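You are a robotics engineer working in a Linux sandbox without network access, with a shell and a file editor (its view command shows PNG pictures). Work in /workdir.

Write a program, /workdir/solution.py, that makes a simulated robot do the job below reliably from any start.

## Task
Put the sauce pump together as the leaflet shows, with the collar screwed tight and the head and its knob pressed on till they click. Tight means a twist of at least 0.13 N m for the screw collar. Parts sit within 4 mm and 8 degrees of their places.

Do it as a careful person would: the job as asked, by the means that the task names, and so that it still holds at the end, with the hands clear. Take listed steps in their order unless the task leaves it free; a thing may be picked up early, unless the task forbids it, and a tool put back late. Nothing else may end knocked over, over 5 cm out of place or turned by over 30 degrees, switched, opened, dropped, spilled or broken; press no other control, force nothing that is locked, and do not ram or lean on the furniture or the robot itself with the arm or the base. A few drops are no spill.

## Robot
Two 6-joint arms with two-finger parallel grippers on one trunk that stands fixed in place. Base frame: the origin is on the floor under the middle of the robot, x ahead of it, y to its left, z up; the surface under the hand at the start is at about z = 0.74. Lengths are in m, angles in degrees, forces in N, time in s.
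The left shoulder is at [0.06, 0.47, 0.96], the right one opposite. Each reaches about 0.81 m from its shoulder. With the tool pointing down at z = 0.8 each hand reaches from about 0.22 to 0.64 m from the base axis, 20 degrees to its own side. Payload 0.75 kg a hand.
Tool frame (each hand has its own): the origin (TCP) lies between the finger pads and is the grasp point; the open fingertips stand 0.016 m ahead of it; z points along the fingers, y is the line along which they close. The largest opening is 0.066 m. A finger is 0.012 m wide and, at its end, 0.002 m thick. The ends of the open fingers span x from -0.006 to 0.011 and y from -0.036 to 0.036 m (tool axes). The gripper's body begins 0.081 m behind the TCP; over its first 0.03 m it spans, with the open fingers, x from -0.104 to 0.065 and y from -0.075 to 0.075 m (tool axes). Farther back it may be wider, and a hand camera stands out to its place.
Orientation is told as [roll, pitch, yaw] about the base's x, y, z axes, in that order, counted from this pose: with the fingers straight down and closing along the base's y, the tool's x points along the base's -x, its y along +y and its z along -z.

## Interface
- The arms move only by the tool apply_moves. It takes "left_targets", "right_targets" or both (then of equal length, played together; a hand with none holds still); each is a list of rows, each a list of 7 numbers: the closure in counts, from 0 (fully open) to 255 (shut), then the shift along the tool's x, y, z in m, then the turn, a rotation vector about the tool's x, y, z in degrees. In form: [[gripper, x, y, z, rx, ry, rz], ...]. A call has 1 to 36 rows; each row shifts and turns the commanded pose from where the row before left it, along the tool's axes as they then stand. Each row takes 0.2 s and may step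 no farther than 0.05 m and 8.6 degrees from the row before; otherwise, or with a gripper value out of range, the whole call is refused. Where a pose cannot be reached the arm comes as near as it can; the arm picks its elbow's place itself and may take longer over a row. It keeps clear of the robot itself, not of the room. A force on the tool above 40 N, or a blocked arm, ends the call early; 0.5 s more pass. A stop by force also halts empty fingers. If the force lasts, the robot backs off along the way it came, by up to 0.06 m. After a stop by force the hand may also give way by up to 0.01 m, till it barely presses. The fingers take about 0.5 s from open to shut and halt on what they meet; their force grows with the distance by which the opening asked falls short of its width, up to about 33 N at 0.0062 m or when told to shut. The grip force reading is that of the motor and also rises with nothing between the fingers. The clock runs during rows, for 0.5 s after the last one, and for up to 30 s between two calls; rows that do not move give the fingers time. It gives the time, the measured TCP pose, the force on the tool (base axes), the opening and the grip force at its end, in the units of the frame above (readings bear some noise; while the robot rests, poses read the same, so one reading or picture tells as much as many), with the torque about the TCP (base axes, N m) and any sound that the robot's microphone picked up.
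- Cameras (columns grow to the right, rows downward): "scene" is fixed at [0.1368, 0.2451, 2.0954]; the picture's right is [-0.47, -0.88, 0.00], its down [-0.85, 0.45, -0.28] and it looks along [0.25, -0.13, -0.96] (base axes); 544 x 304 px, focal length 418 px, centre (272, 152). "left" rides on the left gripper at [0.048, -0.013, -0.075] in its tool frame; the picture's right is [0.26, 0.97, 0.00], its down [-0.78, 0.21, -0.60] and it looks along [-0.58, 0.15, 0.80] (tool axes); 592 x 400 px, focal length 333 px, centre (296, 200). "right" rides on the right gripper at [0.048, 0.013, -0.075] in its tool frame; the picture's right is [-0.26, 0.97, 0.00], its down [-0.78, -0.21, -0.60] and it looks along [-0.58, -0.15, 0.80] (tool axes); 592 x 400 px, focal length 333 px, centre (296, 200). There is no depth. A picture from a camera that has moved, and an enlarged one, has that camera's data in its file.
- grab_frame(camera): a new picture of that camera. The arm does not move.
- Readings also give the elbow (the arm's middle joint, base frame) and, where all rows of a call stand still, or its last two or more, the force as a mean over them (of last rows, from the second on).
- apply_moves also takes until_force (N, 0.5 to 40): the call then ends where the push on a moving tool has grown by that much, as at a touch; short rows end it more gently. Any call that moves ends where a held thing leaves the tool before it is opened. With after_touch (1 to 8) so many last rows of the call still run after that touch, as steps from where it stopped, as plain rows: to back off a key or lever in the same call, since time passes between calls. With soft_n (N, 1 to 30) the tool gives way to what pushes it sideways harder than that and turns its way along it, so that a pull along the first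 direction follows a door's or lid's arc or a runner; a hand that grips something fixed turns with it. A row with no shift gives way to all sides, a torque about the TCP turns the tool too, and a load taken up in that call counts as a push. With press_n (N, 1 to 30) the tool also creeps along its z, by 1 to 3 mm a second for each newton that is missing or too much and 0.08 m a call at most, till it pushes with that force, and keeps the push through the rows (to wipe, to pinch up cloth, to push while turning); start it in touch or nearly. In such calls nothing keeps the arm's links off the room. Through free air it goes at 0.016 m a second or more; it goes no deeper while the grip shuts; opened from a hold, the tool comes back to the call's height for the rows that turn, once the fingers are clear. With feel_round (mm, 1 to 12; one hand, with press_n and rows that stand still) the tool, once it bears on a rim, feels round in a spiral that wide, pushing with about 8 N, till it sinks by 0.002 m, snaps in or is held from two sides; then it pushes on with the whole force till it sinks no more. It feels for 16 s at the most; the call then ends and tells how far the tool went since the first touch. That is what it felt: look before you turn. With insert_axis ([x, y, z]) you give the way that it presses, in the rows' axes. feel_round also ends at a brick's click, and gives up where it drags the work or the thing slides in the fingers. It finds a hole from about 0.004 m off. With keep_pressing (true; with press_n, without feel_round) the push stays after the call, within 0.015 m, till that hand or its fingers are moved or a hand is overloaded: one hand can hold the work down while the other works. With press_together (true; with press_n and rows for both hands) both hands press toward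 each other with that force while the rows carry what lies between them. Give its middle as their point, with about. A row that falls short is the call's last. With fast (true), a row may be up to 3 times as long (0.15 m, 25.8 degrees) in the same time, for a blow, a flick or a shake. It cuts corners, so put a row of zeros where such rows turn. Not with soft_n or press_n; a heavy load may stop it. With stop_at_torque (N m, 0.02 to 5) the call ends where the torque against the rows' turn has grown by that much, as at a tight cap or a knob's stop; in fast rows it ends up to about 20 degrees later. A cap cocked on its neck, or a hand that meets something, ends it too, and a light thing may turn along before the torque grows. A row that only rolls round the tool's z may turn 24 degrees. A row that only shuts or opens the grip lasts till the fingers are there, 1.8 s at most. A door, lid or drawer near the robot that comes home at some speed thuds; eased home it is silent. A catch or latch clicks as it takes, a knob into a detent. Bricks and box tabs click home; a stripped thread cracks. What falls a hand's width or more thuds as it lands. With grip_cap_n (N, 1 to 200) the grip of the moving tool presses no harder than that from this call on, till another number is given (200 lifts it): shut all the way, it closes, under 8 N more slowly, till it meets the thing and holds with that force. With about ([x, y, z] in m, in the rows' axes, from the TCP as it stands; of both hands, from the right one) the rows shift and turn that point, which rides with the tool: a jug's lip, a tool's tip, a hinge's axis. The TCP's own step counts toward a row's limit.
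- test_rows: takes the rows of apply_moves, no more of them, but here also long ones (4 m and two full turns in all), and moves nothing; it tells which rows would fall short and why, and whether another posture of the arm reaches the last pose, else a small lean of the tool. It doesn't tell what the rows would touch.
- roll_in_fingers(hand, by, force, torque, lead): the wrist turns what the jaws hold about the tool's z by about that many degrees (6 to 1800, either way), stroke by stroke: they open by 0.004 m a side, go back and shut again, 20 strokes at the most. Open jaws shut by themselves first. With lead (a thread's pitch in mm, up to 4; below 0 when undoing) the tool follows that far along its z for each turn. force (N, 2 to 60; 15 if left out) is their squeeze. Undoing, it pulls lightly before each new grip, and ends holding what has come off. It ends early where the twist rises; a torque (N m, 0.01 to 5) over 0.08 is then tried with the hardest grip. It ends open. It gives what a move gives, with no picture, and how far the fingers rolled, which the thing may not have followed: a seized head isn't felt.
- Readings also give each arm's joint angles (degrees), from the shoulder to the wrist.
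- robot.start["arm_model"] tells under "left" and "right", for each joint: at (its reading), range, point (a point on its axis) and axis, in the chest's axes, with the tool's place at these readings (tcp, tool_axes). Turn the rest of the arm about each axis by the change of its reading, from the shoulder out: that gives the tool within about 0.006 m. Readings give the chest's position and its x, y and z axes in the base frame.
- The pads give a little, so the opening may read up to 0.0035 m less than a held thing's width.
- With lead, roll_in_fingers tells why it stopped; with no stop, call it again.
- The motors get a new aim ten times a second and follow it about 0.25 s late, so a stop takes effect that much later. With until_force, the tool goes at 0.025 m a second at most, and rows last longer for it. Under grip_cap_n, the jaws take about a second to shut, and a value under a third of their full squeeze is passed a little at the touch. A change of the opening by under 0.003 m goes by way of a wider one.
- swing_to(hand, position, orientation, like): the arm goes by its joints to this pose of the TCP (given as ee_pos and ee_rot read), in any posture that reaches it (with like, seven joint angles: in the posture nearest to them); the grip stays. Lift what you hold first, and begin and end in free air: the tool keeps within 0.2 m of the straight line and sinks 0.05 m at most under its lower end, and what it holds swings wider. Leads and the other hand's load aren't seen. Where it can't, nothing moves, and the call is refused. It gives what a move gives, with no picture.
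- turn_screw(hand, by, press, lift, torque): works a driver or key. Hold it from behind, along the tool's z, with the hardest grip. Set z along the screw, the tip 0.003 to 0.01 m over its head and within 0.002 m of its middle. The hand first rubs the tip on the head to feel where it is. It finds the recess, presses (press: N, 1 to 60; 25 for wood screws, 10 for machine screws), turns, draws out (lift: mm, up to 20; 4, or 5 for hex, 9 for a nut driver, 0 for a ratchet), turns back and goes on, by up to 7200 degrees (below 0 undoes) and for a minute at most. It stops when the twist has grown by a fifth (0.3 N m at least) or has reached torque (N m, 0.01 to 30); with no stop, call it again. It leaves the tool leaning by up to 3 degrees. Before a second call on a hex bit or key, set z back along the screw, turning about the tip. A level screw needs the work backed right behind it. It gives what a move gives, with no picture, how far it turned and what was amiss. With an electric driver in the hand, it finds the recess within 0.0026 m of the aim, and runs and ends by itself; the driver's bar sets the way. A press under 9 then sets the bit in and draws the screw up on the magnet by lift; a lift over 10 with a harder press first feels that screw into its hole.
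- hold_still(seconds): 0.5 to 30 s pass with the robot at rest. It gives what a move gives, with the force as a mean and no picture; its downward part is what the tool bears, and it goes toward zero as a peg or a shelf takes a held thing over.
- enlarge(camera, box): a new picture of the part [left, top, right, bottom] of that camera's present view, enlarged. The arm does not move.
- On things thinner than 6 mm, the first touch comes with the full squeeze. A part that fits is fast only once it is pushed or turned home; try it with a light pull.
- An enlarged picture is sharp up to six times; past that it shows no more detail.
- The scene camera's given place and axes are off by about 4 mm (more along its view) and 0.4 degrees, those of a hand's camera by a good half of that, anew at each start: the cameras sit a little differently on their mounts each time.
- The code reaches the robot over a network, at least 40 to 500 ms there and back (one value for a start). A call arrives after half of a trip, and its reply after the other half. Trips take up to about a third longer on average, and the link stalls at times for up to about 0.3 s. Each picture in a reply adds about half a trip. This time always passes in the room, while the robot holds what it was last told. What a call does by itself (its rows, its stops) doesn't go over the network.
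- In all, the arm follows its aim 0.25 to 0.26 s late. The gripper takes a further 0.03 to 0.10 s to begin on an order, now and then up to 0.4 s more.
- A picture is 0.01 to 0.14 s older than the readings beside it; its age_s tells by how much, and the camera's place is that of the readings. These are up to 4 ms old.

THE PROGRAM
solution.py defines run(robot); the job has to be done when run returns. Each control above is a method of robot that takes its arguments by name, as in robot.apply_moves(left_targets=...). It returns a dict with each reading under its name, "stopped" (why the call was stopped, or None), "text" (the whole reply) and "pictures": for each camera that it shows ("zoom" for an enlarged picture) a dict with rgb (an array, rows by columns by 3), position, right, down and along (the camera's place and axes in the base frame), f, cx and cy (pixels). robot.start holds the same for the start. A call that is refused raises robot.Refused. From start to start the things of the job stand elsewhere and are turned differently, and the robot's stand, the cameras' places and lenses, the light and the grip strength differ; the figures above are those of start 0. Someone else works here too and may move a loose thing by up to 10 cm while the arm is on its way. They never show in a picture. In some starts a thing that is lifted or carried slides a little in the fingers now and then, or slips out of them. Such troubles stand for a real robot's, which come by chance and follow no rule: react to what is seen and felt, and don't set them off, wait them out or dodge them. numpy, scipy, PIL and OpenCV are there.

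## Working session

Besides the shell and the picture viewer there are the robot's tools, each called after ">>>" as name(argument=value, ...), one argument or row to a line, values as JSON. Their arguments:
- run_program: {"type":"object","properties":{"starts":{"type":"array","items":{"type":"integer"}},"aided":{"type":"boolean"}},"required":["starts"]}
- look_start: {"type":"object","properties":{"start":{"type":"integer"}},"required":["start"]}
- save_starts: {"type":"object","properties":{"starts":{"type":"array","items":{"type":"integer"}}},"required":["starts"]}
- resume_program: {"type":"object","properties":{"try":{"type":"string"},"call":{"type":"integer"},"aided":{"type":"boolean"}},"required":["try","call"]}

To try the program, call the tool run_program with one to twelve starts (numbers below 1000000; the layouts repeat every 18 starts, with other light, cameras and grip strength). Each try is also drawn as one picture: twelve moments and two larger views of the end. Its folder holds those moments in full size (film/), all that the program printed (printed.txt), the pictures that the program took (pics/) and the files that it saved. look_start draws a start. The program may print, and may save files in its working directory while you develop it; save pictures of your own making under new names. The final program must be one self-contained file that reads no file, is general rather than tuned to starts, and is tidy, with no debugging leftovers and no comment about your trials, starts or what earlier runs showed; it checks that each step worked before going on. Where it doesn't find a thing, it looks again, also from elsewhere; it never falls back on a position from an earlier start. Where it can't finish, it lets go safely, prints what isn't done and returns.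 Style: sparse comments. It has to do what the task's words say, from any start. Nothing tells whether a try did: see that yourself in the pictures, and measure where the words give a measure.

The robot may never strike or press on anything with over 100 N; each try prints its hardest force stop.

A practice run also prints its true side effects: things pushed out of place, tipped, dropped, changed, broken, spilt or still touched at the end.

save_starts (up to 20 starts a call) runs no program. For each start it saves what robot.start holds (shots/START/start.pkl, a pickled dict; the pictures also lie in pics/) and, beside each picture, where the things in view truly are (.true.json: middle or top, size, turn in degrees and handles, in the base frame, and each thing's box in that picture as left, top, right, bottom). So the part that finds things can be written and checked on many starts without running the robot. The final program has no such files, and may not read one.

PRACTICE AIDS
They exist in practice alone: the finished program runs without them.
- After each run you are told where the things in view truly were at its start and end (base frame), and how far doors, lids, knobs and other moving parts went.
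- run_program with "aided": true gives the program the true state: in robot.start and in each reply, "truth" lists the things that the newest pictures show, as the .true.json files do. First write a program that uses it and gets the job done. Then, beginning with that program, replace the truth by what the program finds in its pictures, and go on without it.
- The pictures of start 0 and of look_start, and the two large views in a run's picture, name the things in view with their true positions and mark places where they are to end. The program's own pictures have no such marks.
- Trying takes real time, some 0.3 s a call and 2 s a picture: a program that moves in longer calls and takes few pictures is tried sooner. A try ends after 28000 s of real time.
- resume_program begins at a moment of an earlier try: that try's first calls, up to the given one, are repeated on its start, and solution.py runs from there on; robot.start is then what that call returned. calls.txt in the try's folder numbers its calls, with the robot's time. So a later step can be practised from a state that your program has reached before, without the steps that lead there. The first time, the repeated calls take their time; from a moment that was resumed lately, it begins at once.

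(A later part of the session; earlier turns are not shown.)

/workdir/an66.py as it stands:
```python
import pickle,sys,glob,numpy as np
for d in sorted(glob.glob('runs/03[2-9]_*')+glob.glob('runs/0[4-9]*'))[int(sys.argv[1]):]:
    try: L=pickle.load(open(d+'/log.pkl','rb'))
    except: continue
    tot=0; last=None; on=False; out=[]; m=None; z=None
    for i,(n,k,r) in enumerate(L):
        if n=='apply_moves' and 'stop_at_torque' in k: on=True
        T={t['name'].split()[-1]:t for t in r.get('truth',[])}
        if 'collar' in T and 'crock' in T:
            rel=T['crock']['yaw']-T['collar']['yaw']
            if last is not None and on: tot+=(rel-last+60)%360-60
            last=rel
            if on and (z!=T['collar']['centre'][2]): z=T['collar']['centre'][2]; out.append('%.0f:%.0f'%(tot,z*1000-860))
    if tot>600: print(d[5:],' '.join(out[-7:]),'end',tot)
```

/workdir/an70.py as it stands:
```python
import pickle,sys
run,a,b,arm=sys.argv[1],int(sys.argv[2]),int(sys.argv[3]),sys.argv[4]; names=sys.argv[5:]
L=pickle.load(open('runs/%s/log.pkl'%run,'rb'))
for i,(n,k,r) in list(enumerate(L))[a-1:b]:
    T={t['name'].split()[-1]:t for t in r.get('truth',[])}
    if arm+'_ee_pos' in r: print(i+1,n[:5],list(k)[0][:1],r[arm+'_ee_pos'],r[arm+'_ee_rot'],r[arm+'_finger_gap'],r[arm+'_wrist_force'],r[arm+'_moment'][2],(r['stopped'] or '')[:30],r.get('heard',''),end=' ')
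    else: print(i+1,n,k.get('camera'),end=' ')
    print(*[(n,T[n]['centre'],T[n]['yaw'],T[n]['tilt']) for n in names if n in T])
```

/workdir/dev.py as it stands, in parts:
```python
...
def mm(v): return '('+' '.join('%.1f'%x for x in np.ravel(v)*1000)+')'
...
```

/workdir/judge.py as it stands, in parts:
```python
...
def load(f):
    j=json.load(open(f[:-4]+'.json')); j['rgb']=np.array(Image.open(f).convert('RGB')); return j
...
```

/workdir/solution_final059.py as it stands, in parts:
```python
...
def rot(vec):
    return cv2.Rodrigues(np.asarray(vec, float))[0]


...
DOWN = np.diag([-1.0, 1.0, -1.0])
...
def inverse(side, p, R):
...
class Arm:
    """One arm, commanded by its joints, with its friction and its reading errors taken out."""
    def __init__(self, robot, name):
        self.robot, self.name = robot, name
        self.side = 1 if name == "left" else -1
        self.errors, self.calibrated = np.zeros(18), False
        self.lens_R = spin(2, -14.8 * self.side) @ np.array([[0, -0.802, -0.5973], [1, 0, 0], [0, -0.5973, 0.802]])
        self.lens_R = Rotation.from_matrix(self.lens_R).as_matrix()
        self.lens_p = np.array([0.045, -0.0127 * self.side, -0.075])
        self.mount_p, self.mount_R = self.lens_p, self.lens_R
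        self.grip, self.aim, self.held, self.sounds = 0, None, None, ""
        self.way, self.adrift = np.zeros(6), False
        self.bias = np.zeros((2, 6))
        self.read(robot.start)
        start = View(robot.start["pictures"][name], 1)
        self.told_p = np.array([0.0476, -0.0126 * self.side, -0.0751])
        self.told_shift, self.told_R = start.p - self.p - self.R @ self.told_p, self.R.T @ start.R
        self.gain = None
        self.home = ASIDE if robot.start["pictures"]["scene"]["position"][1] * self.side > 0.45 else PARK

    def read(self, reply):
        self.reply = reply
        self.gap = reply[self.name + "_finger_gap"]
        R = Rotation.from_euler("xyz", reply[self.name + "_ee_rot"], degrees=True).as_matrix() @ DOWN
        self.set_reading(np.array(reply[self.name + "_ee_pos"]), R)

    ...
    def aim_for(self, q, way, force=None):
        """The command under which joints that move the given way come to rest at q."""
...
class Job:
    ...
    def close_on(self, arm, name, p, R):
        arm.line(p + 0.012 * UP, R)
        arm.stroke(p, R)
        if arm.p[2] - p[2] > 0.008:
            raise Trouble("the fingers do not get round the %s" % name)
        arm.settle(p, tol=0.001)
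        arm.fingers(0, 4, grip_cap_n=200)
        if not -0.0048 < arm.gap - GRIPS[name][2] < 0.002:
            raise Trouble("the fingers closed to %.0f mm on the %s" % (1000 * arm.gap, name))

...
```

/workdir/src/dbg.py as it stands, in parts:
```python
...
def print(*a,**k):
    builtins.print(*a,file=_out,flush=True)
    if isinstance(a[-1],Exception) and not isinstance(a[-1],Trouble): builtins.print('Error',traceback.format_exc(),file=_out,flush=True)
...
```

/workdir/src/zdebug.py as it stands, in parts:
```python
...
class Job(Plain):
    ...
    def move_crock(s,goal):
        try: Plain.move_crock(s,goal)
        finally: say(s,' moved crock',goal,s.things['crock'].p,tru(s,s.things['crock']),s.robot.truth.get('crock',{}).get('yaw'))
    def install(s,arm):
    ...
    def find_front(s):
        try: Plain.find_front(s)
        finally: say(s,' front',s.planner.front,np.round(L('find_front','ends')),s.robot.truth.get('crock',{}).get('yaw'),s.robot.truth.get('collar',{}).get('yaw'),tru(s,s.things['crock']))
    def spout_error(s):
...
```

>>> run_program(
  starts=[1010,1004],
  aided=true,
)

```text
start 1010: the program ran to its end; ended at 721 s after 387 calls; force stops 0; side effects: none; picture: runs/061_start1010/film.png
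truly, at the start (base frame, m): pump barrel middle [0.304, 0.197, 0.759], turned -87.0 degrees; pump spring middle [0.56, 0.13, 0.78], turned -56.0 degrees; pump plunger middle [0.535, 0.25, 0.8], turned -90.0 degrees; screw collar middle [0.336, 0.071, 0.761], turned -162.0 degrees; pump head middle [0.498, -0.333, 0.768], turned -53.0 degrees; push knob middle [0.391, -0.075, 0.76], turned -163.0 degrees; sauce crock middle [0.505, 0.01, 0.804], turned -90.0 degrees; green prep board middle [0.535, 0.01, 0.749], turned -90.0 degrees
truly, at the end (base frame, m): pump plunger middle [0.502, 0.004, 0.888], turned -83.0 degrees; screw collar middle [0.503, 0.004, 0.862], turned 123.0 degrees; pump head middle [0.497, -0.333, 0.768], turned -53.0 degrees; push knob middle [0.391, -0.075, 0.76], turned -163.0 degrees; yellow drumette middle [0.47, -0.499, 0.759], turned -2.0 degrees; brown drumette middle [0.47, -0.438, 0.758], turned -176.0 degrees; oblong dish middle [0.47, -0.5, 0.746], turned -180.0 degrees; red drumette middle [0.47, -0.562, 0.758], turned 176.0 degrees; dip tub middle [0.51, -0.7, 0.756], turned -90.0 degrees

start 1004: the program ran to its end; ended at 751 s after 410 calls; force stops 0; side effects: none; picture: runs/061_start1004/film.png
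truly, at the start (base frame, m): pump barrel middle [0.358, 0.269, 0.796], turned -92.0 degrees; valve ball middle [0.345, -0.025, 0.748], turned -176.0 degrees; pump spring middle [0.504, 0.095, 0.78], turned 172.0 degrees; pump plunger middle [0.535, 0.25, 0.8], turned -90.0 degrees; screw collar middle [0.428, -0.302, 0.771], turned -146.0 degrees; pump head middle [0.471, -0.184, 0.768], turned -179.0 degrees; push knob middle [0.409, 0.048, 0.76], turned 178.0 degrees; sauce crock middle [0.505, 0.01, 0.804], turned -90.0 degrees; green prep board middle [0.535, 0.01, 0.749], turned -90.0 degrees
truly, at the end (base frame, m): pump plunger middle [0.498, 0.009, 0.888], turned -152.0 degrees; screw collar middle [0.498, 0.01, 0.862], turned 120.0 degrees; pump head middle [0.47, -0.184, 0.768], turned -179.0 degrees; push knob middle [0.409, 0.048, 0.76], turned 177.0 degrees; yellow drumette middle [0.47, -0.499, 0.759], turned -2.0 degrees; brown drumette middle [0.47, -0.438, 0.758], turned -176.0 degrees; oblong dish middle [0.47, -0.5, 0.746], turned 180.0 degrees; red drumette middle [0.47, -0.562, 0.758], turned 176.0 degrees
```

```bash
cd /workdir && cp solution_final059.py solution.py; for s in 1010 1004; do grep -E "cal |CHECK collar| turn |stroke|front" runs/061_start$s/dbg.txt | cut -c1-230; done; python3 an66.py -2
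```

```text
[21 p12] cal left [0.22 0.35] [-1.3 -0.2  0.3  4.4  0.2  0.1]
[36 p19] cal right [0.18 0.5 ] [ 0.3 -0.  -0.1 -1.1  0.1 -2.6]
[242 p67] CHECK collar True 0.7 high -0.8 true (0.0 0.0 67.0) t0 crock 0.68 err(-9.7 -7.4 -0.1) tilt 0/0
[242 p67]  turn right [40. 95.  8.]
[254 p68]  stroke 0.80 high 8.6 m 0.10 [0.505, 0.01] -90.0 170.0
[261 p69]  stroke 0.76 high 7.9 m 0.10 [0.505, 0.009] -91.0 86.0
[269 p70]  stroke 0.80 high 6.6 m 0.10 [0.503, 0.009] -89.0 -6.0
[279 p71]  stroke 0.77 high 5.6 m 0.13 [0.503, 0.009] -89.0 -96.0
[291 p72]  stroke 0.79 high 4.7 m 0.17 [0.502, 0.009] -88.0 173.0
[300 p73]  stroke 0.77 high 3.6 m 0.11 [0.503, 0.007] -90.0 84.0
[310 p74]  stroke 0.79 high 2.7 m 0.13 [0.502, 0.007] -90.0 -5.0
[343 p88]  stroke 0.77 high 1.7 m 0.02[0.5] 0.11[0.5] 0.10[0.0] 0.13[-0.5] 0.07[-0.5] 0.05[1.0] 0.04[0.0] 0.11[-1.5] 0.10[-0.5] 0.10[0.5] 0.11[0.5] 0.14[0.0] [0.502, 0.006] -89.0 -95.0
[371 p97]  stroke 0.82 high 0.8 m 0.10[1.5] 0.08[1.0] 0.09[-1.0] 0.08[-0.5] 0.07[0.0] 0.36[0.0] 0.22[3.5] [0.503, 0.004] -93.0 -144.0
[385 p100]  stroke 0.78 high 0.1 m 0.27[0.5] [0.503, 0.004] -93.0 -144.0
[28 p19] cal left [0.26 0.43] [ 0.2  0.3 -0.1 -1.2  0.3  1.3]
[43 p26] cal right [0.21 0.32] [-0.2  0.1 -0.2  1.2  0.5 -1.4]
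[260 p80] CHECK collar True 0.69 high -0.5 true (0.0 0.0 67.0) t0 crock 0.70 err(0.5 4.9 -0.1) tilt 0/0
[260 p80]  turn left [ 40.   9. -78.]
[275 p81]  stroke 0.71 high 7.8 m 0.12 [0.505, 0.01] -90.0 160.0
[284 p82]  stroke 0.74 high 6.5 m 0.11 [0.505, 0.01] -90.0 63.0
[299 p83]  stroke 0.72 high 5.4 m 0.08 [0.505, 0.01] -90.0 -46.0
[314 p84]  stroke 0.76 high 4.5 m 0.10 [0.505, 0.01] -91.0 -150.0
[329 p85]  stroke 0.72 high 3.4 m 0.08 [0.505, 0.011] -90.0 103.0
[344 p86]  stroke 0.73 high 1.9 m 0.09 [0.505, 0.011] -90.0 -12.0
[385 p101]  stroke 0.76 high 0.8 m 0.07[0.0] 0.26[0.0] 0.15[2.5] 0.19[2.0] 0.13[-0.5] 0.10[1.5] 0.05[0.5] 0.12[-0.5] 0.06[1.0] 0.07[-0.5] 0.08[-2.0] 0.09[-0.5] 0.17[0.5] [0.5, 0.011] -94.0 -127.0
[406 p105]  stroke 0.75 high -0.5 m 0.27[0.5] 0.35[3.5] [0.498, 0.01] -102.0 -138.0
061_start1004 644:5 658:3 739:2 735:3 739:2 744:3 744:2 end 746.0
061_start1010 255:8 346:7 435:6 525:5 614:4 654:3 746:2 end 753.0
```

```bash
cd /workdir && cat an66.py; python3 an70.py 061_start1004 315 406 left collar crock | cut -c1-190 | sed "s/'collar', //; s/'crock', //; s/apply l //"
```

```text
import pickle,sys,glob,numpy as np
for d in sorted(glob.glob('runs/03[2-9]_*')+glob.glob('runs/0[4-9]*'))[int(sys.argv[1]):]:
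    try: L=pickle.load(open(d+'/log.pkl','rb'))
    except: continue
    tot=0; last=None; on=False; out=[]; m=None; z=None
    for i,(n,k,r) in enumerate(L):
        if n=='apply_moves' and 'stop_at_torque' in k: on=True
        T={t['name'].split()[-1]:t for t in r.get('truth',[])}
        if 'collar' in T and 'crock' in T:
            rel=T['crock']['yaw']-T['collar']['yaw']
            if last is not None and on: tot+=(rel-last+60)%360-60
            last=rel
            if on and (z!=T['collar']['centre'][2]): z=T['collar']['centre'][2]; out.append('%.0f:%.0f'%(tot,z*1000-860))
    if tot>600: print(d[5:],' '.join(out[-7:]),'end',tot)
315 grab_frame left ([0.505, 0.01, 0.866], 119.0, 0) ([0.505, 0.01, 0.804], -91.0, 0)
316 [0.508, 0.0073, 0.8765] [-1.0, -38.6, 8.3] 0.0661 [1.3, -0.6, 2.0] 0.08   ([0.505, 0.01, 0.866], 116.0, 0) ([0.505, 0.01, 0.804], -91.0, 0)
317 [0.507, 0.0074, 0.876] [-1.4, -38.0, 9.4] 0.0661 [-6.4, 8.3, -0.6] -0.06   ([0.505, 0.01, 0.866], 116.0, 0) ([0.505, 0.01, 0.804], -91.0, 0)
318 [0.5058, 0.0069, 0.8743] [-1.6, -37.3, 10.1] 0.0661 [0.2, -1.8, 0.9] 0.08   ([0.505, 0.01, 0.866], 115.0, 0) ([0.505, 0.01, 0.804], -91.0, 0)
319 [0.5063, 0.0082, 0.8742] [-2.0, -36.7, 11.1] 0.0661 [-4.9, 6.2, 1.3] 0.05   ([0.505, 0.01, 0.866], 115.0, 0) ([0.505, 0.01, 0.804], -91.0, 0)
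320 [0.5082, 0.0081, 0.877] [-2.5, -36.3, 11.9] 0.0661 [-5.0, 8.0, 0.7] -0.06   ([0.505, 0.01, 0.866], 115.0, 0) ([0.505, 0.01, 0.804], -91.0, 0)
321 [0.5061, 0.0087, 0.8736] [-2.5, -35.2, 12.7] 0.0661 [-3.9, 4.7, 0.2] 0.09   ([0.505, 0.01, 0.866], 115.0, 0) ([0.505, 0.01, 0.804], -91.0, 0)
322 [0.5077, 0.0085, 0.8754] [-3.2, -34.7, 13.6] 0.0661 [-5.1, 7.8, -0.2] -0.08   ([0.505, 0.01, 0.866], 115.0, 0) ([0.505, 0.01, 0.804], -91.0, 0)
323 [0.5076, 0.008, 0.8758] [-3.7, -34.0, 14.4] 0.0661 [-5.2, 7.0, -0.5] 0.0   ([0.505, 0.01, 0.866], 115.0, 0) ([0.505, 0.01, 0.804], -91.0, 0)
324 [0.5077, 0.0092, 0.8748] [-3.8, -33.2, 15.4] 0.0661 [-5.0, 7.5, 0.1] 0.0   ([0.505, 0.01, 0.866], 115.0, 0) ([0.505, 0.01, 0.804], -91.0, 0)
325 [0.5113, 0.0097, 0.8776] [-3.8, -33.1, 15.7] 0.0566 [-5.3, 9.6, 0.0] -0.03   ([0.506, 0.007, 0.868], 109.0, 2) ([0.506, 0.009, 0.805], -91.0, 2)
326 [0.5074, 0.0065, 0.8654] [1.2, -39.9, -80.4] 0.0559 [-4.1, -0.4, 3.8] 0.08   ([0.505, 0.011, 0.865], 13.0, 0) ([0.505, 0.011, 0.804], -90.0, 0)
327 [0.5077, 0.0047, 0.8661] [1.3, -39.6, -80.5] 0.0556 [-9.5, 7.7, 0.4] 0.07   ([0.505, 0.011, 0.865], 13.0, 0) ([0.505, 0.011, 0.804], -90.0, 0)
328 [0.5104, 0.0018, 0.8713] [2.3, -40.4, -81.3] 0.0657 [-5.5, 4.4, -0.2] 0.01   ([0.505, 0.011, 0.865], 13.0, 0) ([0.505, 0.011, 0.804], -90.0, 0)
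329 [0.5068, 0.0083, 0.8771] [-0.1, -38.2, 7.4] 0.0657 [-1.2, 2.8, 1.4] 0.06   ([0.505, 0.011, 0.865], 13.0, 0) ([0.505, 0.011, 0.804], -90.0, 0)
330 grab_frame left ([0.505, 0.011, 0.865], 13.0, 0) ([0.505, 0.011, 0.804], -90.0, 0)
331 [0.5094, 0.0084, 0.8728] [-0.9, -38.6, 8.1] 0.0657 [4.1, -5.4, 1.3] 0.02   ([0.505, 0.011, 0.865], 10.0, 0) ([0.505, 0.011, 0.804], -90.0, 0)
332 [0.5077, 0.0088, 0.8733] [-0.8, -37.8, 9.3] 0.0657 [-4.3, 6.1, 0.7] 0.07   ([0.505, 0.011, 0.865], 10.0, 0) ([0.505, 0.011, 0.804], -90.0, 0)
333 [0.507, 0.0083, 0.8729] [-0.7, -37.1, 10.0] 0.0657 [-4.4, 6.1, 1.1] 0.12   ([0.505, 0.011, 0.865], 9.0, 0) ([0.505, 0.011, 0.804], -90.0, 0)
334 [0.5067, 0.0081, 0.8725] [-0.7, -36.4, 10.7] 0.0657 [-6.6, 10.7, -1.1] -0.03   ([0.505, 0.011, 0.865], 8.0, 0) ([0.505, 0.011, 0.804], -90.0, 0)
335 [0.5073, 0.0083, 0.8719] [-0.8, -35.6, 11.7] 0.0657 [-5.9, 10.7, -0.2] 0.04   ([0.505, 0.011, 0.865], 6.0, 0) ([0.505, 0.011, 0.804], -90.0, 0)
336 [0.5065, 0.0086, 0.8678] [-0.7, -34.8, 12.6] 0.0657 [-2.5, 3.6, 0.0] 0.04   ([0.505, 0.011, 0.865], 6.0, 0) ([0.505, 0.011, 0.804], -90.0, 0)
337 [0.5074, 0.008, 0.8734] [-0.8, -34.6, 13.6] 0.0657 [-6.8, 11.2, -0.4] -0.01   ([0.505, 0.011, 0.865], 5.0, 0) ([0.505, 0.011, 0.804], -90.0, 0)
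338 [0.5079, 0.0089, 0.874] [-1.0, -33.8, 15.2] 0.0657 [-5.7, 7.7, -0.2] 0.09   ([0.505, 0.011, 0.865], 5.0, 0) ([0.505, 0.011, 0.804], -90.0, 0)
339 [0.5085, 0.0084, 0.8736] [-1.1, -33.0, 16.0] 0.0657 [-4.4, 6.5, 0.8] -0.04   ([0.505, 0.011, 0.865], 5.0, 0) ([0.505, 0.011, 0.804], -90.0, 0)
340 [0.5127, 0.0083, 0.8762] [-1.2, -33.2, 16.4] 0.0588 [-6.1, 9.2, -0.6] -0.05   ([0.506, 0.008, 0.866], -3.0, 2) ([0.505, 0.009, 0.805], -91.0, 2)
341 [0.5074, 0.0061, 0.8625] [1.1, -39.5, -79.9] 0.0556 [-2.9, 0.6, 3.0] 0.09   ([0.505, 0.011, 0.864], -105.0, 0) ([0.505, 0.011, 0.804], -90.0, 0)
342 [0.5077, 0.0037, 0.8625] [1.2, -39.2, -80.4] 0.0548 [-7.6, 7.2, -0.7] -0.04   ([0.505, 0.011, 0.864], -102.0, 0) ([0.505, 0.011, 0.804], -90.0, 0)
343 [0.5111, -0.0001, 0.8689] [2.1, -39.8, -80.7] 0.066 [-5.7, 5.4, 0.7] 0.06   ([0.505, 0.011, 0.864], -102.0, 0) ([0.505, 0.011, 0.804], -90.0, 0)
344 [0.5064, 0.0087, 0.8731] [0.0, -38.1, 7.3] 0.066 [-3.8, 4.7, 0.3] -0.02   ([0.505, 0.011, 0.864], -102.0, 0) ([0.505, 0.011, 0.804], -90.0, 0)
345 grab_frame left ([0.505, 0.011, 0.864], -102.0, 0) ([0.505, 0.011, 0.804], -90.0, 0)
346 [0.5088, 0.0085, 0.8723] [-0.8, -38.6, 8.1] 0.066 [2.8, -3.2, 1.7] 0.08   ([0.505, 0.011, 0.864], -105.0, 0) ([0.505, 0.011, 0.804], -90.0, 0)
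347 [0.5075, 0.0086, 0.8719] [-0.8, -37.8, 9.3] 0.066 [-6.6, 10.8, -0.1] -0.04   ([0.505, 0.011, 0.864], -105.0, 0) ([0.505, 0.011, 0.804], -90.0, 0)
348 [0.5069, 0.0086, 0.8716] [-0.8, -37.1, 10.2] 0.066 [-7.2, 10.7, 0.6] -0.06   ([0.505, 0.011, 0.864], -105.0, 0) ([0.505, 0.011, 0.804], -90.0, 0)
349 [0.5059, 0.0089, 0.8697] [-1.0, -36.2, 11.2] 0.066 [-6.8, 11.0, -0.1] -0.03   ([0.505, 0.011, 0.864], -106.0, 0) ([0.505, 0.011, 0.804], -90.0, 0)
350 [0.506, 0.009, 0.8717] [-1.2, -35.8, 12.2] 0.066 [-5.4, 7.3, 0.8] 0.08   ([0.505, 0.011, 0.864], -106.0, 0) ([0.505, 0.011, 0.804], -90.0, 0)
351 [0.5067, 0.009, 0.8705] [-1.3, -35.1, 12.8] 0.066 [-6.8, 11.1, 0.1] 0.06   ([0.505, 0.011, 0.864], -107.0, 0) ([0.505, 0.011, 0.804], -90.0, 0)
352 [0.5076, 0.0091, 0.8707] [-1.5, -34.5, 13.9] 0.066 [-0.8, 1.6, 2.2] 0.06   ([0.505, 0.011, 0.864], -109.0, 0) ([0.505, 0.011, 0.804], -90.0, 0)
353 [0.5073, 0.0089, 0.8707] [-1.4, -33.7, 14.8] 0.066 [-7.6, 11.4, 0.5] -0.02   ([0.505, 0.011, 0.864], -112.0, 0) ([0.505, 0.011, 0.804], -90.0, 0)
354 [0.5072, 0.0086, 0.8688] [-1.5, -33.0, 16.0] 0.066 [0.7, 0.1, 1.5] 0.1   ([0.505, 0.011, 0.864], -113.0, 0) ([0.505, 0.011, 0.804], -90.0, 0)
355 [0.5132, 0.0104, 0.87] [-1.3, -33.1, 16.2] 0.0595 [-5.5, 11.0, -1.7] -0.03   ([0.505, 0.01, 0.864], -126.0, 1) ([0.505, 0.011, 0.805], -90.0, 1)
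356 enlarge right ([0.506, 0.008, 0.865], -126.0, 2) ([0.505, 0.01, 0.805], -90.0, 2)
357 [0.509, 0.0131, 0.8565] [-1.0, -36.9, 8.4] 0.0564 [12.1, -9.9, -0.1] 0.07   ([0.504, 0.011, 0.863], -142.0, 0) ([0.504, 0.011, 0.804], -92.0, 0)
358 enlarge right ([0.504, 0.011, 0.863], -142.0, 0) ([0.504, 0.011, 0.804], -92.0, 0)
359 [0.5073, 0.0115, 0.8566] [-1.3, -37.3, 1.6] 0.0564 [11.5, -10.4, 2.0] 0.26   ([0.503, 0.01, 0.863], -151.0, 0) ([0.503, 0.01, 0.804], -93.0, 0)
360 enlarge right ([0.503, 0.01, 0.863], -151.0, 0) ([0.503, 0.01, 0.804], -93.0, 0)
361 [0.506, 0.0105, 0.8569] [-1.5, -37.4, -5.7] 0.0561 [9.8, -9.1, 1.4] 0.15   ([0.501, 0.009, 0.863], -158.0, 0) ([0.501, 0.009, 0.804], -95.0, 0)
362 enlarge right ([0.501, 0.009, 0.863], -158.0, 0) ([0.501, 0.009, 0.804], -95.0, 0)
363 [0.5058, 0.01, 0.8572] [-1.5, -38.0, -13.1] 0.0561 [10.1, -9.6, 0.0] 0.19   ([0.501, 0.009, 0.863], -166.0, 0) ([0.501, 0.009, 0.804], -95.0, 0)
364 enlarge right ([0.501, 0.009, 0.863], -166.0, 0) ([0.501, 0.009, 0.804], -95.0, 0)
365 [0.5057, 0.0095, 0.8576] [-1.4, -38.7, -20.9] 0.0561 [8.2, -8.8, 0.6] 0.13   ([0.501, 0.009, 0.863], -173.0, 0) ([0.501, 0.009, 0.804], -95.0, 0)
366 enlarge right ([0.501, 0.009, 0.863], -173.0, 0) ([0.501, 0.009, 0.804], -95.0, 0)
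367 [0.5056, 0.009, 0.858] [-1.5, -38.9, -28.4] 0.0561 [8.1, -9.6, -0.3] 0.1   ([0.501, 0.009, 0.863], 179.0, 0) ([0.501, 0.009, 0.804], -95.0, 0)
368 enlarge right ([0.501, 0.009, 0.863], 179.0, 0) ([0.501, 0.009, 0.804], -95.0, 0)
369 [0.5054, 0.0084, 0.8585] [-1.4, -39.2, -35.6] 0.0561 [8.7, -10.8, -0.2] 0.05   ([0.501, 0.009, 0.863], 172.0, 0) ([0.501, 0.009, 0.804], -95.0, 0)
370 enlarge right ([0.501, 0.009, 0.863], 172.0, 0) ([0.501, 0.009, 0.804], -95.0, 0)
371 [0.5053, 0.008, 0.8588] [-1.1, -39.6, -43.1] 0.0561 [7.1, -8.2, -0.7] 0.12   ([0.501, 0.009, 0.863], 164.0, 0) ([0.501, 0.009, 0.804], -95.0, 0)
372 enlarge right ([0.501, 0.009, 0.863], 164.0, 0) ([0.501, 0.009, 0.804], -95.0, 0)
373 [0.5043, 0.0069, 0.859] [-0.7, -39.3, -50.9] 0.0561 [-1.8, 0.4, -0.3] 0.06   ([0.5, 0.009, 0.863], 157.0, 0) ([0.5, 0.009, 0.804], -96.0, 0)
374 enlarge right ([0.5, 0.009, 0.863], 157.0, 0) ([0.5, 0.009, 0.804], -96.0, 0)
375 [0.505, 0.0084, 0.8592] [-0.4, -39.4, -58.5] 0.0561 [-4.6, 2.7, 1.6] 0.07   ([0.501, 0.011, 0.863], 150.0, 0) ([0.501, 0.011, 0.804], -94.0, 0)
376 enlarge right ([0.501, 0.011, 0.863], 149.0, 0) ([0.501, 0.011, 0.804], -94.0, 0)
377 [0.5046, 0.0081, 0.8594] [0.0, -39.4, -66.4] 0.0561 [-5.4, 3.4, 3.3] 0.08   ([0.501, 0.011, 0.863], 142.0, 0) ([0.501, 0.011, 0.804], -94.0, 0)
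378 enlarge right ([0.501, 0.011, 0.863], 142.0, 0) ([0.501, 0.011, 0.804], -94.0, 0)
379 [0.5038, 0.0076, 0.86] [0.7, -39.5, -74.4] 0.056 [-6.2, 3.8, 4.6] 0.09   ([0.501, 0.011, 0.862], 135.0, 0) ([0.501, 0.011, 0.804], -94.0, 0)
380 enlarge right ([0.501, 0.011, 0.862], 135.0, 0) ([0.501, 0.011, 0.804], -94.0, 0)
381 [0.5034, 0.0064, 0.8602] [0.5, -39.4, -80.1] 0.0561 [-7.1, 3.5, 3.4] 0.17   ([0.5, 0.011, 0.862], 131.0, 0) ([0.5, 0.011, 0.804], -94.0, 0)
382 enlarge right ([0.5, 0.011, 0.862], 131.0, 0) ([0.5, 0.011, 0.804], -94.0, 0)
383 [0.5034, 0.0044, 0.8606] [0.6, -39.1, -80.5] 0.0555 [-10.0, 7.1, 0.7] 0.09   ([0.5, 0.011, 0.862], 131.0, 0) ([0.5, 0.011, 0.804], -94.0, 0)
384 [0.5079, 0.0014, 0.8671] [1.7, -39.7, -81.0] 0.0662 [-5.4, 3.9, 0.0] 0.06   ([0.5, 0.011, 0.862], 131.0, 0) ([0.5, 0.011, 0.804], -94.0, 0)
385 [0.506, 0.0084, 0.8721] [-0.3, -38.2, 7.7] 0.0662 [-0.3, 2.3, 1.6] 0.1   ([0.5, 0.011, 0.863], 139.0, 0) ([0.5, 0.011, 0.804], -94.0, 0)
386 grab_frame left ([0.5, 0.011, 0.863], 139.0, 0) ([0.5, 0.011, 0.804], -94.0, 0)
387 [0.5037, 0.0083, 0.8595] [-0.3, -38.4, 7.5] 0.0662 [5.9, -7.8, -1.2] 0.07   ([0.5, 0.011, 0.862], 135.0, 0) ([0.5, 0.011, 0.804], -94.0, 0)
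388 [0.5037, 0.0084, 0.8705] [-0.6, -38.6, 10.2] 0.0662 [-3.1, 4.7, 1.1] 0.09   ([0.5, 0.011, 0.862], 134.0, 0) ([0.5, 0.011, 0.804], -94.0, 0)
389 [0.5039, 0.0088, 0.8704] [-0.2, -37.8, 11.2] 0.0662 [-1.0, 2.0, 2.4] 0.12   ([0.5, 0.011, 0.862], 131.0, 0) ([0.5, 0.011, 0.804], -94.0, 0)
390 [0.502, 0.0084, 0.8697] [-0.2, -36.9, 12.6] 0.0662 [-4.2, 7.7, 0.7] 0.18   ([0.5, 0.011, 0.862], 131.0, 0) ([0.5, 0.011, 0.804], -94.0, 0)
391 [0.5011, 0.0081, 0.8687] [0.1, -36.1, 13.5] 0.0662 [-8.8, 12.1, 0.7] 0.09   ([0.5, 0.011, 0.862], 131.0, 0) ([0.5, 0.011, 0.804], -94.0, 0)
392 [0.5016, 0.008, 0.8695] [0.0, -35.6, 14.9] 0.0662 [-9.2, 12.3, 0.1] 0.13   ([0.5, 0.011, 0.862], 130.0, 0) ([0.5, 0.011, 0.804], -94.0, 0)
393 [0.5031, 0.0084, 0.8679] [-0.1, -35.0, 16.3] 0.0662 [-1.3, 0.0, 3.7] 0.2   ([0.5, 0.011, 0.862], 130.0, 0) ([0.5, 0.011, 0.804], -94.0, 0)
394 [0.5025, 0.008, 0.87] [-0.1, -34.4, 17.7] 0.0662 [-6.5, 8.7, 1.1] 0.01   ([0.5, 0.011, 0.862], 130.0, 0) ([0.5, 0.011, 0.804], -94.0, 0)
395 [0.5032, 0.0081, 0.8668] [-0.2, -33.7, 19.0] 0.0662 [0.0, -0.6, 0.7] 0.03   ([0.5, 0.011, 0.862], 130.0, 0) ([0.5, 0.011, 0.804], -94.0, 0)
396 [0.5051, 0.0115, 0.8658] [0.4, -33.8, 18.9] 0.0562 [-2.3, 6.0, 0.7] -0.04   ([0.502, 0.011, 0.863], 128.0, 0) ([0.502, 0.011, 0.804], -96.0, 0)
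397 enlarge right ([0.502, 0.011, 0.863], 128.0, 0) ([0.502, 0.011, 0.804], -96.0, 0)
398 swing h [0.5055, 0.0125, 0.8629] [0.8, -33.9, 18.5] 0.0562 [-0.1, -2.1, 3.2] 0.13   ([0.502, 0.011, 0.862], 128.0, 0) ([0.502, 0.011, 0.804], -96.0, 0)
399 [0.5003, 0.0127, 0.8596] [-1.8, -36.5, 14.8] 0.0565 [10.4, -12.4, 2.3] 0.27   ([0.501, 0.011, 0.862], 125.0, 0) ([0.501, 0.011, 0.804], -99.0, 0)
400 enlarge right ([0.5, 0.011, 0.862], 125.0, 0) ([0.501, 0.011, 0.804], -99.0, 0)
401 [0.4973, 0.0118, 0.859] [-2.5, -36.7, 7.5] 0.0569 [9.0, -11.1, 1.5] 0.35   ([0.498, 0.01, 0.862], 120.0, 0) ([0.498, 0.01, 0.804], -101.0, 0)
402 enlarge right ([0.498, 0.01, 0.862], 120.0, 0) ([0.498, 0.01, 0.804], -102.0, 0)
403 [0.4972, 0.0118, 0.859] [-2.5, -36.7, 7.4] 0.0568 [2.7, -0.9, 1.3] 0.07   ([0.498, 0.01, 0.862], 120.0, 0) ([0.498, 0.01, 0.804], -102.0, 0)
404 [0.4973, 0.0118, 0.8591] [-2.6, -36.7, 7.5] 0.0659 [-0.7, 0.4, 0.5] -0.03   ([0.498, 0.01, 0.862], 120.0, 0) ([0.498, 0.01, 0.804], -102.0, 0)
405 [0.4881, 0.0127, 0.8974] [-2.2, -36.2, 7.5] 0.0659 [1.2, -2.4, -2.5] -0.03   ([0.498, 0.01, 0.862], 120.0, 0) ([0.498, 0.01, 0.804], -102.0, 0)
406 [0.458, 0.0111, 0.9528] [-1.8, -35.7, 7.1] 0.0659 [0.5, -0.2, -2.5] -0.09   ([0.498, 0.01, 0.862], 120.0, 0) ([0.498, 0.01, 0.804], -102.0, 0)
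```

```bash
cd /workdir && cat > an85.py <<'E'
exec(open('dev.py').read())
np.set_printoptions(precision=2)
def series(run,arm):
    L=pickle.load(open('runs/%s/log.pkl'%run,'rb')); side=1 if arm=='left' else -1; P=R=None
    for i,(n,k,r) in enumerate(L):
        if n=='swing_to' and k['hand']==arm: P=np.array(k['position']); R=Rotation.from_euler('xyz',k['orientation'],degrees=True).as_matrix()@DOWN
        elif n=='apply_moves' and arm+'_targets' in k:
            for row in k[arm+'_targets']: P=P+R@row[1:4]; R=R@rot(np.radians(row[4:]))
        else: continue
        q=inverse(side,np.array(r[arm+'_ee_pos']),Rotation.from_euler('xyz',r[arm+'_ee_rot'],degrees=True).as_matrix()@DOWN)
        yield i+1,k.get(arm+'_targets',[]),inverse(side,P,R),q,P,r
a=Arm.__new__(Arm); a.side=1; a.bias=np.zeros((2,6)); last=None; seen=None
for i,rows,aim,q,P,r in series('061_start1004','left'):
    if last is not None and rows and len(rows)<=4 and all(abs(np.array(x[1:])).max()<1e-9 for x in rows[1:]):
        b=a.aim_for(last,np.zeros(6))-aim
        if abs(b).max()<1 and (seen is None or abs(b-seen).max()>.05): print(i,'bias',b); seen=b
    if 340<i<350 or 384<i<391: print(i,len(rows),'aim',aim,'q-aim',q-aim,'dq',q-last,mm(P))
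    last=q
E
python3 an85.py
```

```text
19 bias [-0.04 -0.01  0.01  0.05  0.02 -0.1 ]
54 bias [-0.03 -0.06 -0.1   0.08 -0.03 -0.12]
86 bias [-0.02 -0.06 -0.05 -0.03  0.04 -0.02]
102 bias [-0.01 -0.08 -0.06  0.07  0.05 -0.12]
118 bias [ 0.01 -0.14  0.21  0.08  0.12 -0.13]
119 bias [-0.01 -0.09 -0.02  0.06  0.06 -0.11]
154 bias [ 0.01 -0.04 -0.13  0.04  0.12 -0.11]
167 bias [ 0.01 -0.06 -0.11  0.02  0.11 -0.02]
196 bias [ 0.03  0.07 -0.27 -0.11  0.25  0.11]
341 35 aim [ 38.02  45.42  65.04  36.9   43.39 -63.38] q-aim [ 0.84  1.41 -1.44 -0.72 -0.32  1.64] dq [ -15.81  -20.4    45.17   67.22  -39.25 -133.37] (509.2 14.2 869.2)
342 1 aim [ 38.83  45.2   63.44  36.21  42.79 -61.85] q-aim [ 0.19  2.21 -1.09 -0.75  1.06  0.64] dq [ 0.17  0.58 -1.25 -0.72  0.78  0.53] (510.9 4.0 882.2)
343 2 aim [ 39.    45.77  62.19  35.5   43.57 -61.32] q-aim [ 0.19  1.75 -1.06 -0.51  0.18  0.82] dq [ 0.17  0.11 -1.22 -0.48 -0.1   0.71] (511.2 1.6 882.3)
344 20 aim [ 55.84  53.4   46.08 -37.52  65.37  74.84] q-aim [-0.03  1.96 -1.71  0.45  0.55 -0.5 ] dq [ 16.62   7.84 -16.76 -72.06  22.17 134.84] (505.9 10.0 885.4)
346 2 aim [ 55.75  51.84  47.56 -38.16  63.63  76.38] q-aim [-0.05  3.61 -3.01  0.59  1.58 -1.15] dq [-0.11  0.1   0.18 -0.5  -0.71  0.9 ] (508.1 8.6 895.7)
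347 4 aim [ 55.69  53.75  45.21 -37.28  65.67  75.96] q-aim [ 0.03  2.47 -2.42  0.59  1.25 -0.66] dq [ 0.02  0.77 -1.75  0.89  1.72  0.07] (507.7 9.7 886.1)
348 4 aim [ 55.61  54.52  43.44 -36.46  67.13  75.9 ] q-aim [ 0.07  2.43 -2.3   0.57  1.22 -0.72] dq [-0.04  0.73 -1.66  0.8   1.43 -0.12] (507.7 9.7 886.2)
349 4 aim [ 55.52  55.24  41.76 -35.69  68.47  75.73] q-aim [ 0.05  2.26 -1.69  0.75  0.86 -0.44] dq [-0.1   0.55 -1.07  0.95  0.98  0.11] (507.7 9.7 886.3)
385 20 aim [ 55.83  53.27  46.54 -37.61  65.1   75.06] q-aim [ 0.05  2.07 -1.9   0.37  0.58 -0.15] dq [ 16.75   8.14 -17.41 -72.92  21.83 136.43] (505.7 10.6 884.2)
387 3 aim [ 56.25  51.19  49.09 -38.48  63.21  77.33] q-aim [-0.14  4.39 -2.38  0.35  0.61 -0.75] dq [ 0.22  0.24  2.07 -0.88 -1.86  1.67] (502.6 7.7 894.1)
388 4 aim [ 56.31  53.88  45.76 -38.16  66.2   77.39] q-aim [ 0.04  2.36 -2.39  0.17  1.19 -0.07] dq [ 0.25  0.66 -3.34  0.14  3.56  0.75] (502.9 9.4 882.8)
389 4 aim [ 56.32  54.53  43.98 -37.7   67.83  78.04] q-aim [-0.07  3.03 -3.52  0.7   1.92 -1.25] dq [-0.1   1.32 -2.91  0.98  2.37 -0.54] (502.9 9.5 884.7)
390 4 aim [ 56.25  55.85  41.07 -36.72  70.16  77.48] q-aim [ 0.07  2.82 -3.02  0.69  1.7  -0.59] dq [ 0.06  1.11 -2.41  0.98  2.11  0.11] (503.0 9.5 884.7)
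```

```bash
cd /workdir && cat > an86.py <<'E'
src=open('an85.py').read(); exec(src[:src.index('a=Arm.__new__')])
a=Arm.__new__(Arm); a.bias=np.zeros((2,6))
run,arm,lo,hi=sys.argv[1],sys.argv[2],int(sys.argv[3]),int(sys.argv[4]); a.side=1 if arm=='left' else -1
for i,rows,aim,q,P,r in series(run,arm):
    if lo<=i<=hi: print(i,len(rows),np.round(a.aim_for(q,np.zeros(6))-aim,1),np.round(q),[ (k,str(v)[:90]) for k,v in r.items() if not k.startswith(('left_','right_','chest','time','truth','pictures')) and v])
E
python3 an86.py 061_start1004 left 195 286 | awk 'NR<16 || NR%2==0' | cut -c1-250
```

```text
195 6 [ 0.2  1.5 -1.  -0.2  0.7  0. ] [47. 40. 60. -3. 48.  6.] [("left joints allow a turn about the tool's z of", '[180.0, -170.0]')]
196 1 [ 0.  -0.  -0.1 -0.1  0.1  0.1] [47. 40. 60. -3. 48.  6.] [("left joints allow a turn about the tool's z of", '[180.0, -170.0]')]
197 3 [ 0.   0.  -1.2  0.   1.2  0.1] [47. 40. 59. -2. 49.  6.] [("left joints allow a turn about the tool's z of", '[180.0, -170.0]')]
198 4 [-0.   1.5  0.2 -0.3 -0.1  0.3] [47. 37. 56. -2. 55.  6.] [("left joints allow a turn about the tool's z of", '[180.0, -170.0]')]
199 4 [-0.1  1.4  0.2 -0.2 -0.2  0.2] [47. 30. 56. -2. 62.  6.] [("left joints allow a turn about the tool's z of", '[180.0, -170.0]')]
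202 22 [ 1.2  0.6 -0.4 -0.4 -0.2  1.1] [  1. -42. 135.  -0.  75.   1.] [("left joints allow a turn about the tool's z of", '[170.0, -170.0]')]
217 18 [-0.3 -0.8  0.   0.5  0.5 -0.5] [ 55.  11.  94. -19.  43.  34.] [("left joints allow a turn about the tool's z of", '[210.0, -140.0]')]
219 18 [ 0.3 -1.   0.3 -0.5 -0.4  0.6] [ 25.  26.  59.  26.  82. -67.] [("left joints allow a turn about the tool's z of", '[100.0, -240.0]')]
227 18 [-0.1 -0.8 -0.8  0.2  0.6 -0.1] [ 55.  11.  94. -19.  43.  34.] [("left joints allow a turn about the tool's z of", '[210.0, -140.0]')]
233 15 [ 0.4 -0.8 -0.2 -0.6 -0.2  0.5] [ 25.  27.  59.  26.  83. -67.] [("left joints allow a turn about the tool's z of", '[100.0, -240.0]')]
245 15 [-0.2  1.3 -0.9  0.4  0.5 -0.2] [ 55.  11.  94. -19.  43.  34.] [("left joints allow a turn about the tool's z of", '[210.0, -140.0]')]
259 5 [-0.1  1.2 -0.1  0.1 -0.  -0.1] [ 56.  11.  93. -13.  52.  30.] [("left joints allow a turn about the tool's z of", '[200.0, -140.0]')]
261 17 [ 0.9  0.5 -0.4 -0.3 -0.3  1. ] [  1. -42. 135.  -0.  75.   1.] [("left joints allow a turn about the tool's z of", '[170.0, -170.0]')]
263 23 [ 0.1 -0.7 -0.9 -0.2  0.4  0.2] [ 48.  33.  74. -14.  34.  22.] [("left joints allow a turn about the tool's z of", '[190.0, -150.0]')]
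264 15 [-0.2 -0.7 -1.2  0.6  0.6 -0.4] [ 56.  55.  43. -36.  67.  73.] [("left joints allow a turn about the tool's z of", '[240.0, -100.0]')]
266 3 [-0.2  1.5 -2.   0.8  1.  -0.9] [ 56.  55.  45. -37.  66.  75.] [("left joints allow a turn about the tool's z of", '[250.0, -100.0]')]
268 4 [ 0.1  0.1 -1.   0.4  0.7 -0.4] [ 56.  55.  44. -36.  67.  74.] [("left joints allow a turn about the tool's z of", '[250.0, -100.0]')]
270 4 [-0.1  0.2 -1.1  0.4  0.5 -0.3] [ 55.  55.  44. -34.  67.  74.] [("left joints allow a turn about the tool's z of", '[250.0, -100.0]')]
272 34 [ 0.5 -1.3 -1.1  0.1 -0.1  0.4] [ 39.  45.  64.  36.  44. -62.] [("left joints allow a turn about the tool's z of", '[110.0, -230.0]')]
274 2 [ 0.   0.1 -0.7 -0.5  0.2  0.6] [ 39.  45.  63.  35.  45. -61.] [("left joints allow a turn about the tool's z of", '[110.0, -230.0]')]
277 2 [-0.1  1.5 -2.6  0.7  1.4 -1.1] [ 56.  55.  44. -37.  66.  75.] [("left joints allow a turn about the tool's z of", '[250.0, -100.0]')]
279 4 [-0.   0.1 -1.2  0.6  0.7 -0.3] [ 55.  55.  44. -35.  66.  75.] [("left joints allow a turn about the tool's z of", '[250.0, -100.0]')]
281 34 [ 0.4 -0.7 -1.2 -0.4  0.3  0.7] [ 38.  46.  64.  36.  44. -62.] [("left joints allow a turn about the tool's z of", '[110.0, -230.0]')]
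283 2 [ 0.1  0.1 -1.  -0.7  0.1  0.6] [ 39.  46.  63.  35.  45. -61.] [("left joints allow a turn about the tool's z of", '[110.0, -230.0]')]
286 3 [-0.  -0.  -2.6  0.7  1.2 -1. ] [ 56.  56.  44. -37.  66.  75.] [("left joints allow a turn about the tool's z of", '[250.0, -100.0]')]
```

```bash
cd /workdir && cat > an87.py <<'E'
src=open('an85.py').read(); exec(src[:src.index('a=Arm.__new__')].replace("P=P+R@row[1:4]; R=R@rot(np.radians(row[4:]))","P=P+R@np.round(row[1:4],D[0]); R=R@rot(np.radians(np.round(row[4:],D[1])))"))
a=Arm.__new__(Arm); a.bias=np.zeros((2,6))
for D in ((12,12),(4,12),(4,2),(4,1),(5,2),(12,1),(3,1)):
    out=[]
    for run,arm in (('061_start1004','left'),('061_start1004','right'),('061_start1010','left'),('061_start1010','right'),('057_start500','left'),('057_start502','right')):
        a.side=1 if arm=='left' else -1
        res=np.array([a.aim_for(q,np.zeros(6))-aim for i,rows,aim,q,P,r in series(run,arm) if aim is not None and len(rows)<7 and 200<i<397])
        out.append(np.sqrt((res[:,[0,2,3,4,5]]**2).mean()) if len(res) else 0)
    print(D,np.round(out,2))
D=(12,12)
for d in sorted(glob.glob('runs/05[4-7]*/log.pkl')+glob.glob('runs/061*/log.pkl')):
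    run=d.split('/')[1]; L=pickle.load(open(d,'rb')); idx=[i+1 for i,(n,k,r) in enumerate(L) if k.get('grip_cap_n')==6 and 'stop_at_torque' not in k]
    if not idx: continue
    arm=list(L[idx[0]-1][1])[0].split('_')[0]; a.side=1 if arm=='left' else -1
    S={i:(a.aim_for(q,np.zeros(6))-aim,q) for i,rows,aim,q,P,r in series(run,arm) if i in idx and aim is not None}
    print(run,arm[0],'elbow',round(S[idx[0]][1][2]),' '.join('%.1f'%S[i][0][2] for i in S),'swings',[i+1 for i,l in enumerate(L) if l[0]=='swing_to' and l[1]['hand']==arm and 5<i<idx[-1]],idx[0])
E
python3 an87.py; for s in 1000 1001 1002 1003 1004 1005 1006 1007 1008 1009 1010 1011 1012 1013; do ls runs/0{58,59,60}_start$s/pics 2>/dev/null | grep png | sort -n | sed 's/.*_\(.\).*/\1/' | tr -d '\n' | tail -c +30 | grep -oE "l{6,}|r{6,}" | tr '\n' ' '; echo $s; done
```

```text
(12, 12) [1.42 0.22 0.71 0.38 0.31 0.36]
(4, 12) [0.41 0.22 0.55 0.36 0.24 0.45]
(4, 2) [0.42 0.22 0.49 0.37 0.24 0.4 ]
(4, 1) [2.78 1.38 1.13 1.9  1.26 1.93]
(5, 2) [1.37 0.23 0.65 0.43 0.29 0.42]
(12, 1) [1.56 1.35 1.   1.89 1.1  1.64]
(3, 1) [4.62 2.36 2.47 9.42 1.07 5.8 ]
054_start104 r elbow 44 0.1 0.1 -0.2 -0.1 0.3 0.2 0.8 0.5 1.4 swings [] 259
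054_start400 l elbow 69 -0.3 -0.2 -0.2 -0.3 -0.4 -0.7 -0.3 -0.4 -0.3 swings [] 238
054_start409 r elbow 49 0.4 1.5 0.6 0.0 -0.1 -0.2 -0.3 0.0 0.0 -0.0 swings [293] 262
054_start412 r elbow 39 0.4 0.9 0.8 1.4 1.5 1.5 1.0 1.7 0.6 1.1 1.0 1.0 swings [] 242
054_start417 l elbow 60 -0.1 -0.0 -0.4 -0.1 -0.5 -0.5 -0.4 -0.2 -0.6 -0.8 swings [] 259
054_start423 l elbow 99 -0.0 0.0 -0.1 -0.3 -0.4 -0.4 -0.3 -0.4 -0.3 swings [] 240
055_start432 r elbow 51 0.2 -0.1 0.6 0.7 0.4 1.2 1.1 1.0 0.8 swings [] 276
055_start433 l elbow 70 0.4 0.4 0.2 0.2 0.3 0.2 0.2 0.3 0.3 swings [] 333
055_start434 r elbow 38 -0.8 -0.2 -0.6 -1.7 -0.8 -2.6 -3.1 -1.5 -0.3 swings [332] 244
055_start439 l elbow 71 -0.1 -0.1 0.0 -0.3 -0.3 -0.4 -0.2 0.4 -0.1 swings [] 230
055_start442 l elbow 44 0.3 0.2 0.5 0.7 0.1 0.6 0.4 -0.0 0.3 swings [] 269
055_start444 l elbow 68 -0.3 -0.4 -0.3 -0.4 -0.3 -0.0 0.0 -0.2 -0.2 swings [] 339
055_start447 r elbow 44 -0.1 -0.7 -0.0 -0.2 0.3 -0.3 -2.3 -1.0 -1.6 swings [] 248
056_start440 r elbow 44 0.5 0.3 0.0 0.2 0.3 0.5 0.1 0.4 -0.3 swings [] 250
056_start444 l elbow 72 -0.1 -0.6 -0.4 -0.3 -0.3 -0.4 -0.3 -0.6 -0.5 swings [171] 382
056_start447 r elbow 36 -0.2 -0.7 -0.4 -0.1 -0.1 -0.3 -0.2 -0.0 -0.1 swings [] 230
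057_start438 r elbow 44 -0.4 -0.2 -0.1 -0.0 0.1 -0.2 -0.3 -0.4 -1.0 swings [] 282
057_start500 r elbow 46 0.1 -0.2 -0.5 0.1 -0.0 -0.9 -0.2 -0.1 0.6 swings [] 297
057_start501 r elbow 48 0.2 0.3 -0.1 -0.1 0.0 -0.0 -0.3 -0.4 0.4 swings [] 417
057_start502 r elbow 46 -0.3 -0.0 -0.1 0.1 0.2 -0.0 0.2 0.6 0.3 swings [] 289
061_start1004 l elbow 43 -1.3 -1.2 -2.3 -2.1 -2.7 -6.6 -4.6 0.7 swings [] 271
061_start1010 r elbow 45 -0.1 -0.1 0.2 0.5 0.0 -0.2 -0.4 -0.3 -0.1 -0.1 swings [] 250
lllllllll 1000
llllllll 1001
lllllll 1002
rrrrrrrr 1003
rrrrrrrr 1004
lllllll 1005
rrrrrrrr 1006
llllllll 1007
rrrrrrrr 1008
llllllll 1009
llllllll 1010
llllllll 1011
llllllll 1012
llllllll 1013
```

```bash
cd /workdir && cat > an88.py <<'E'
exec(open('dev.py').read())
a=Arm.__new__(Arm); a.bias=np.zeros((2,6))
logs=[pickle.load(open(d,'rb')) for d in sorted(glob.glob('runs/05[4-7]*/log.pkl')+glob.glob('runs/061*/log.pkl'))]
def test(dp,da,mode):
    out=[]
    for L in logs:
        idx=[i for i,(n,k,r) in enumerate(L) if k.get('grip_cap_n')==6]
        if not idx: continue
        arm=list(L[idx[0]][1])[0].split('_')[0]; a.side=side=1 if arm=='left' else -1; res=[]
        for i,(n,k,r) in enumerate(L):
            if n=='swing_to' and k['hand']==arm: P=np.array(k['position']); R=Rotation.from_euler('xyz',k['orientation'],degrees=True).as_matrix()@DOWN
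            elif n=='apply_moves' and arm+'_targets' in k:
                rows=k[arm+'_targets']
                for row in rows:
                    P=P+R@np.round(row[1:4],dp); R=R@rot(np.radians(np.round(row[4:],da)))
                    if mode=='row': P=P.round(4)
                if mode=='call': P=P.round(4)
                if i>idx[0] and rows[0][0]==0 and len(rows)<6 and not r['stopped']:
                    q=inverse(side,np.array(r[arm+'_ee_pos']),Rotation.from_euler('xyz',r[arm+'_ee_rot'],degrees=True).as_matrix()@DOWN); aim=inverse(side,P,R)
                    if aim is not None: res.append(a.aim_for(q,np.zeros(6))-aim)
        out.append(np.sqrt((np.array(res)[:,[0,2,3,4,5]]**2).mean()))
    print(dp,da,mode,'mean %.3f'%np.mean(out),' '.join('%.0f'%(100*o) for o in out))
for h in ((12,12,''),(4,12,''),(4,2,''),(4,3,''),(12,12,'row'),(12,12,'call'),(12,2,'')): test(*h)
E
python3 an88.py
```

```text
12 12  mean 0.535 53 30 59 56 55 58 66 37 134 28 45 30 66 28 40 33 49 37 59 31 151 34
4 12  mean 0.345 28 23 36 34 33 39 32 38 49 24 35 30 45 34 26 33 34 29 46 44 36 32
4 2  mean 0.324 28 27 35 37 30 30 30 29 46 29 33 32 39 29 27 35 38 30 30 36 35 28
4 3  mean 0.347 28 23 36 35 34 39 32 36 50 24 35 30 45 35 26 33 34 29 46 45 36 32
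12 12 row mean 0.631 107 28 44 110 39 71 56 63 75 44 67 45 113 51 29 38 44 52 66 37 166 42
12 12 call mean 0.513 52 28 60 48 41 56 64 38 127 29 48 30 60 28 38 32 46 32 60 34 144 33
12 2  mean 0.545 46 36 59 55 63 43 68 37 135 30 45 37 83 28 39 36 58 42 38 39 148 33
```

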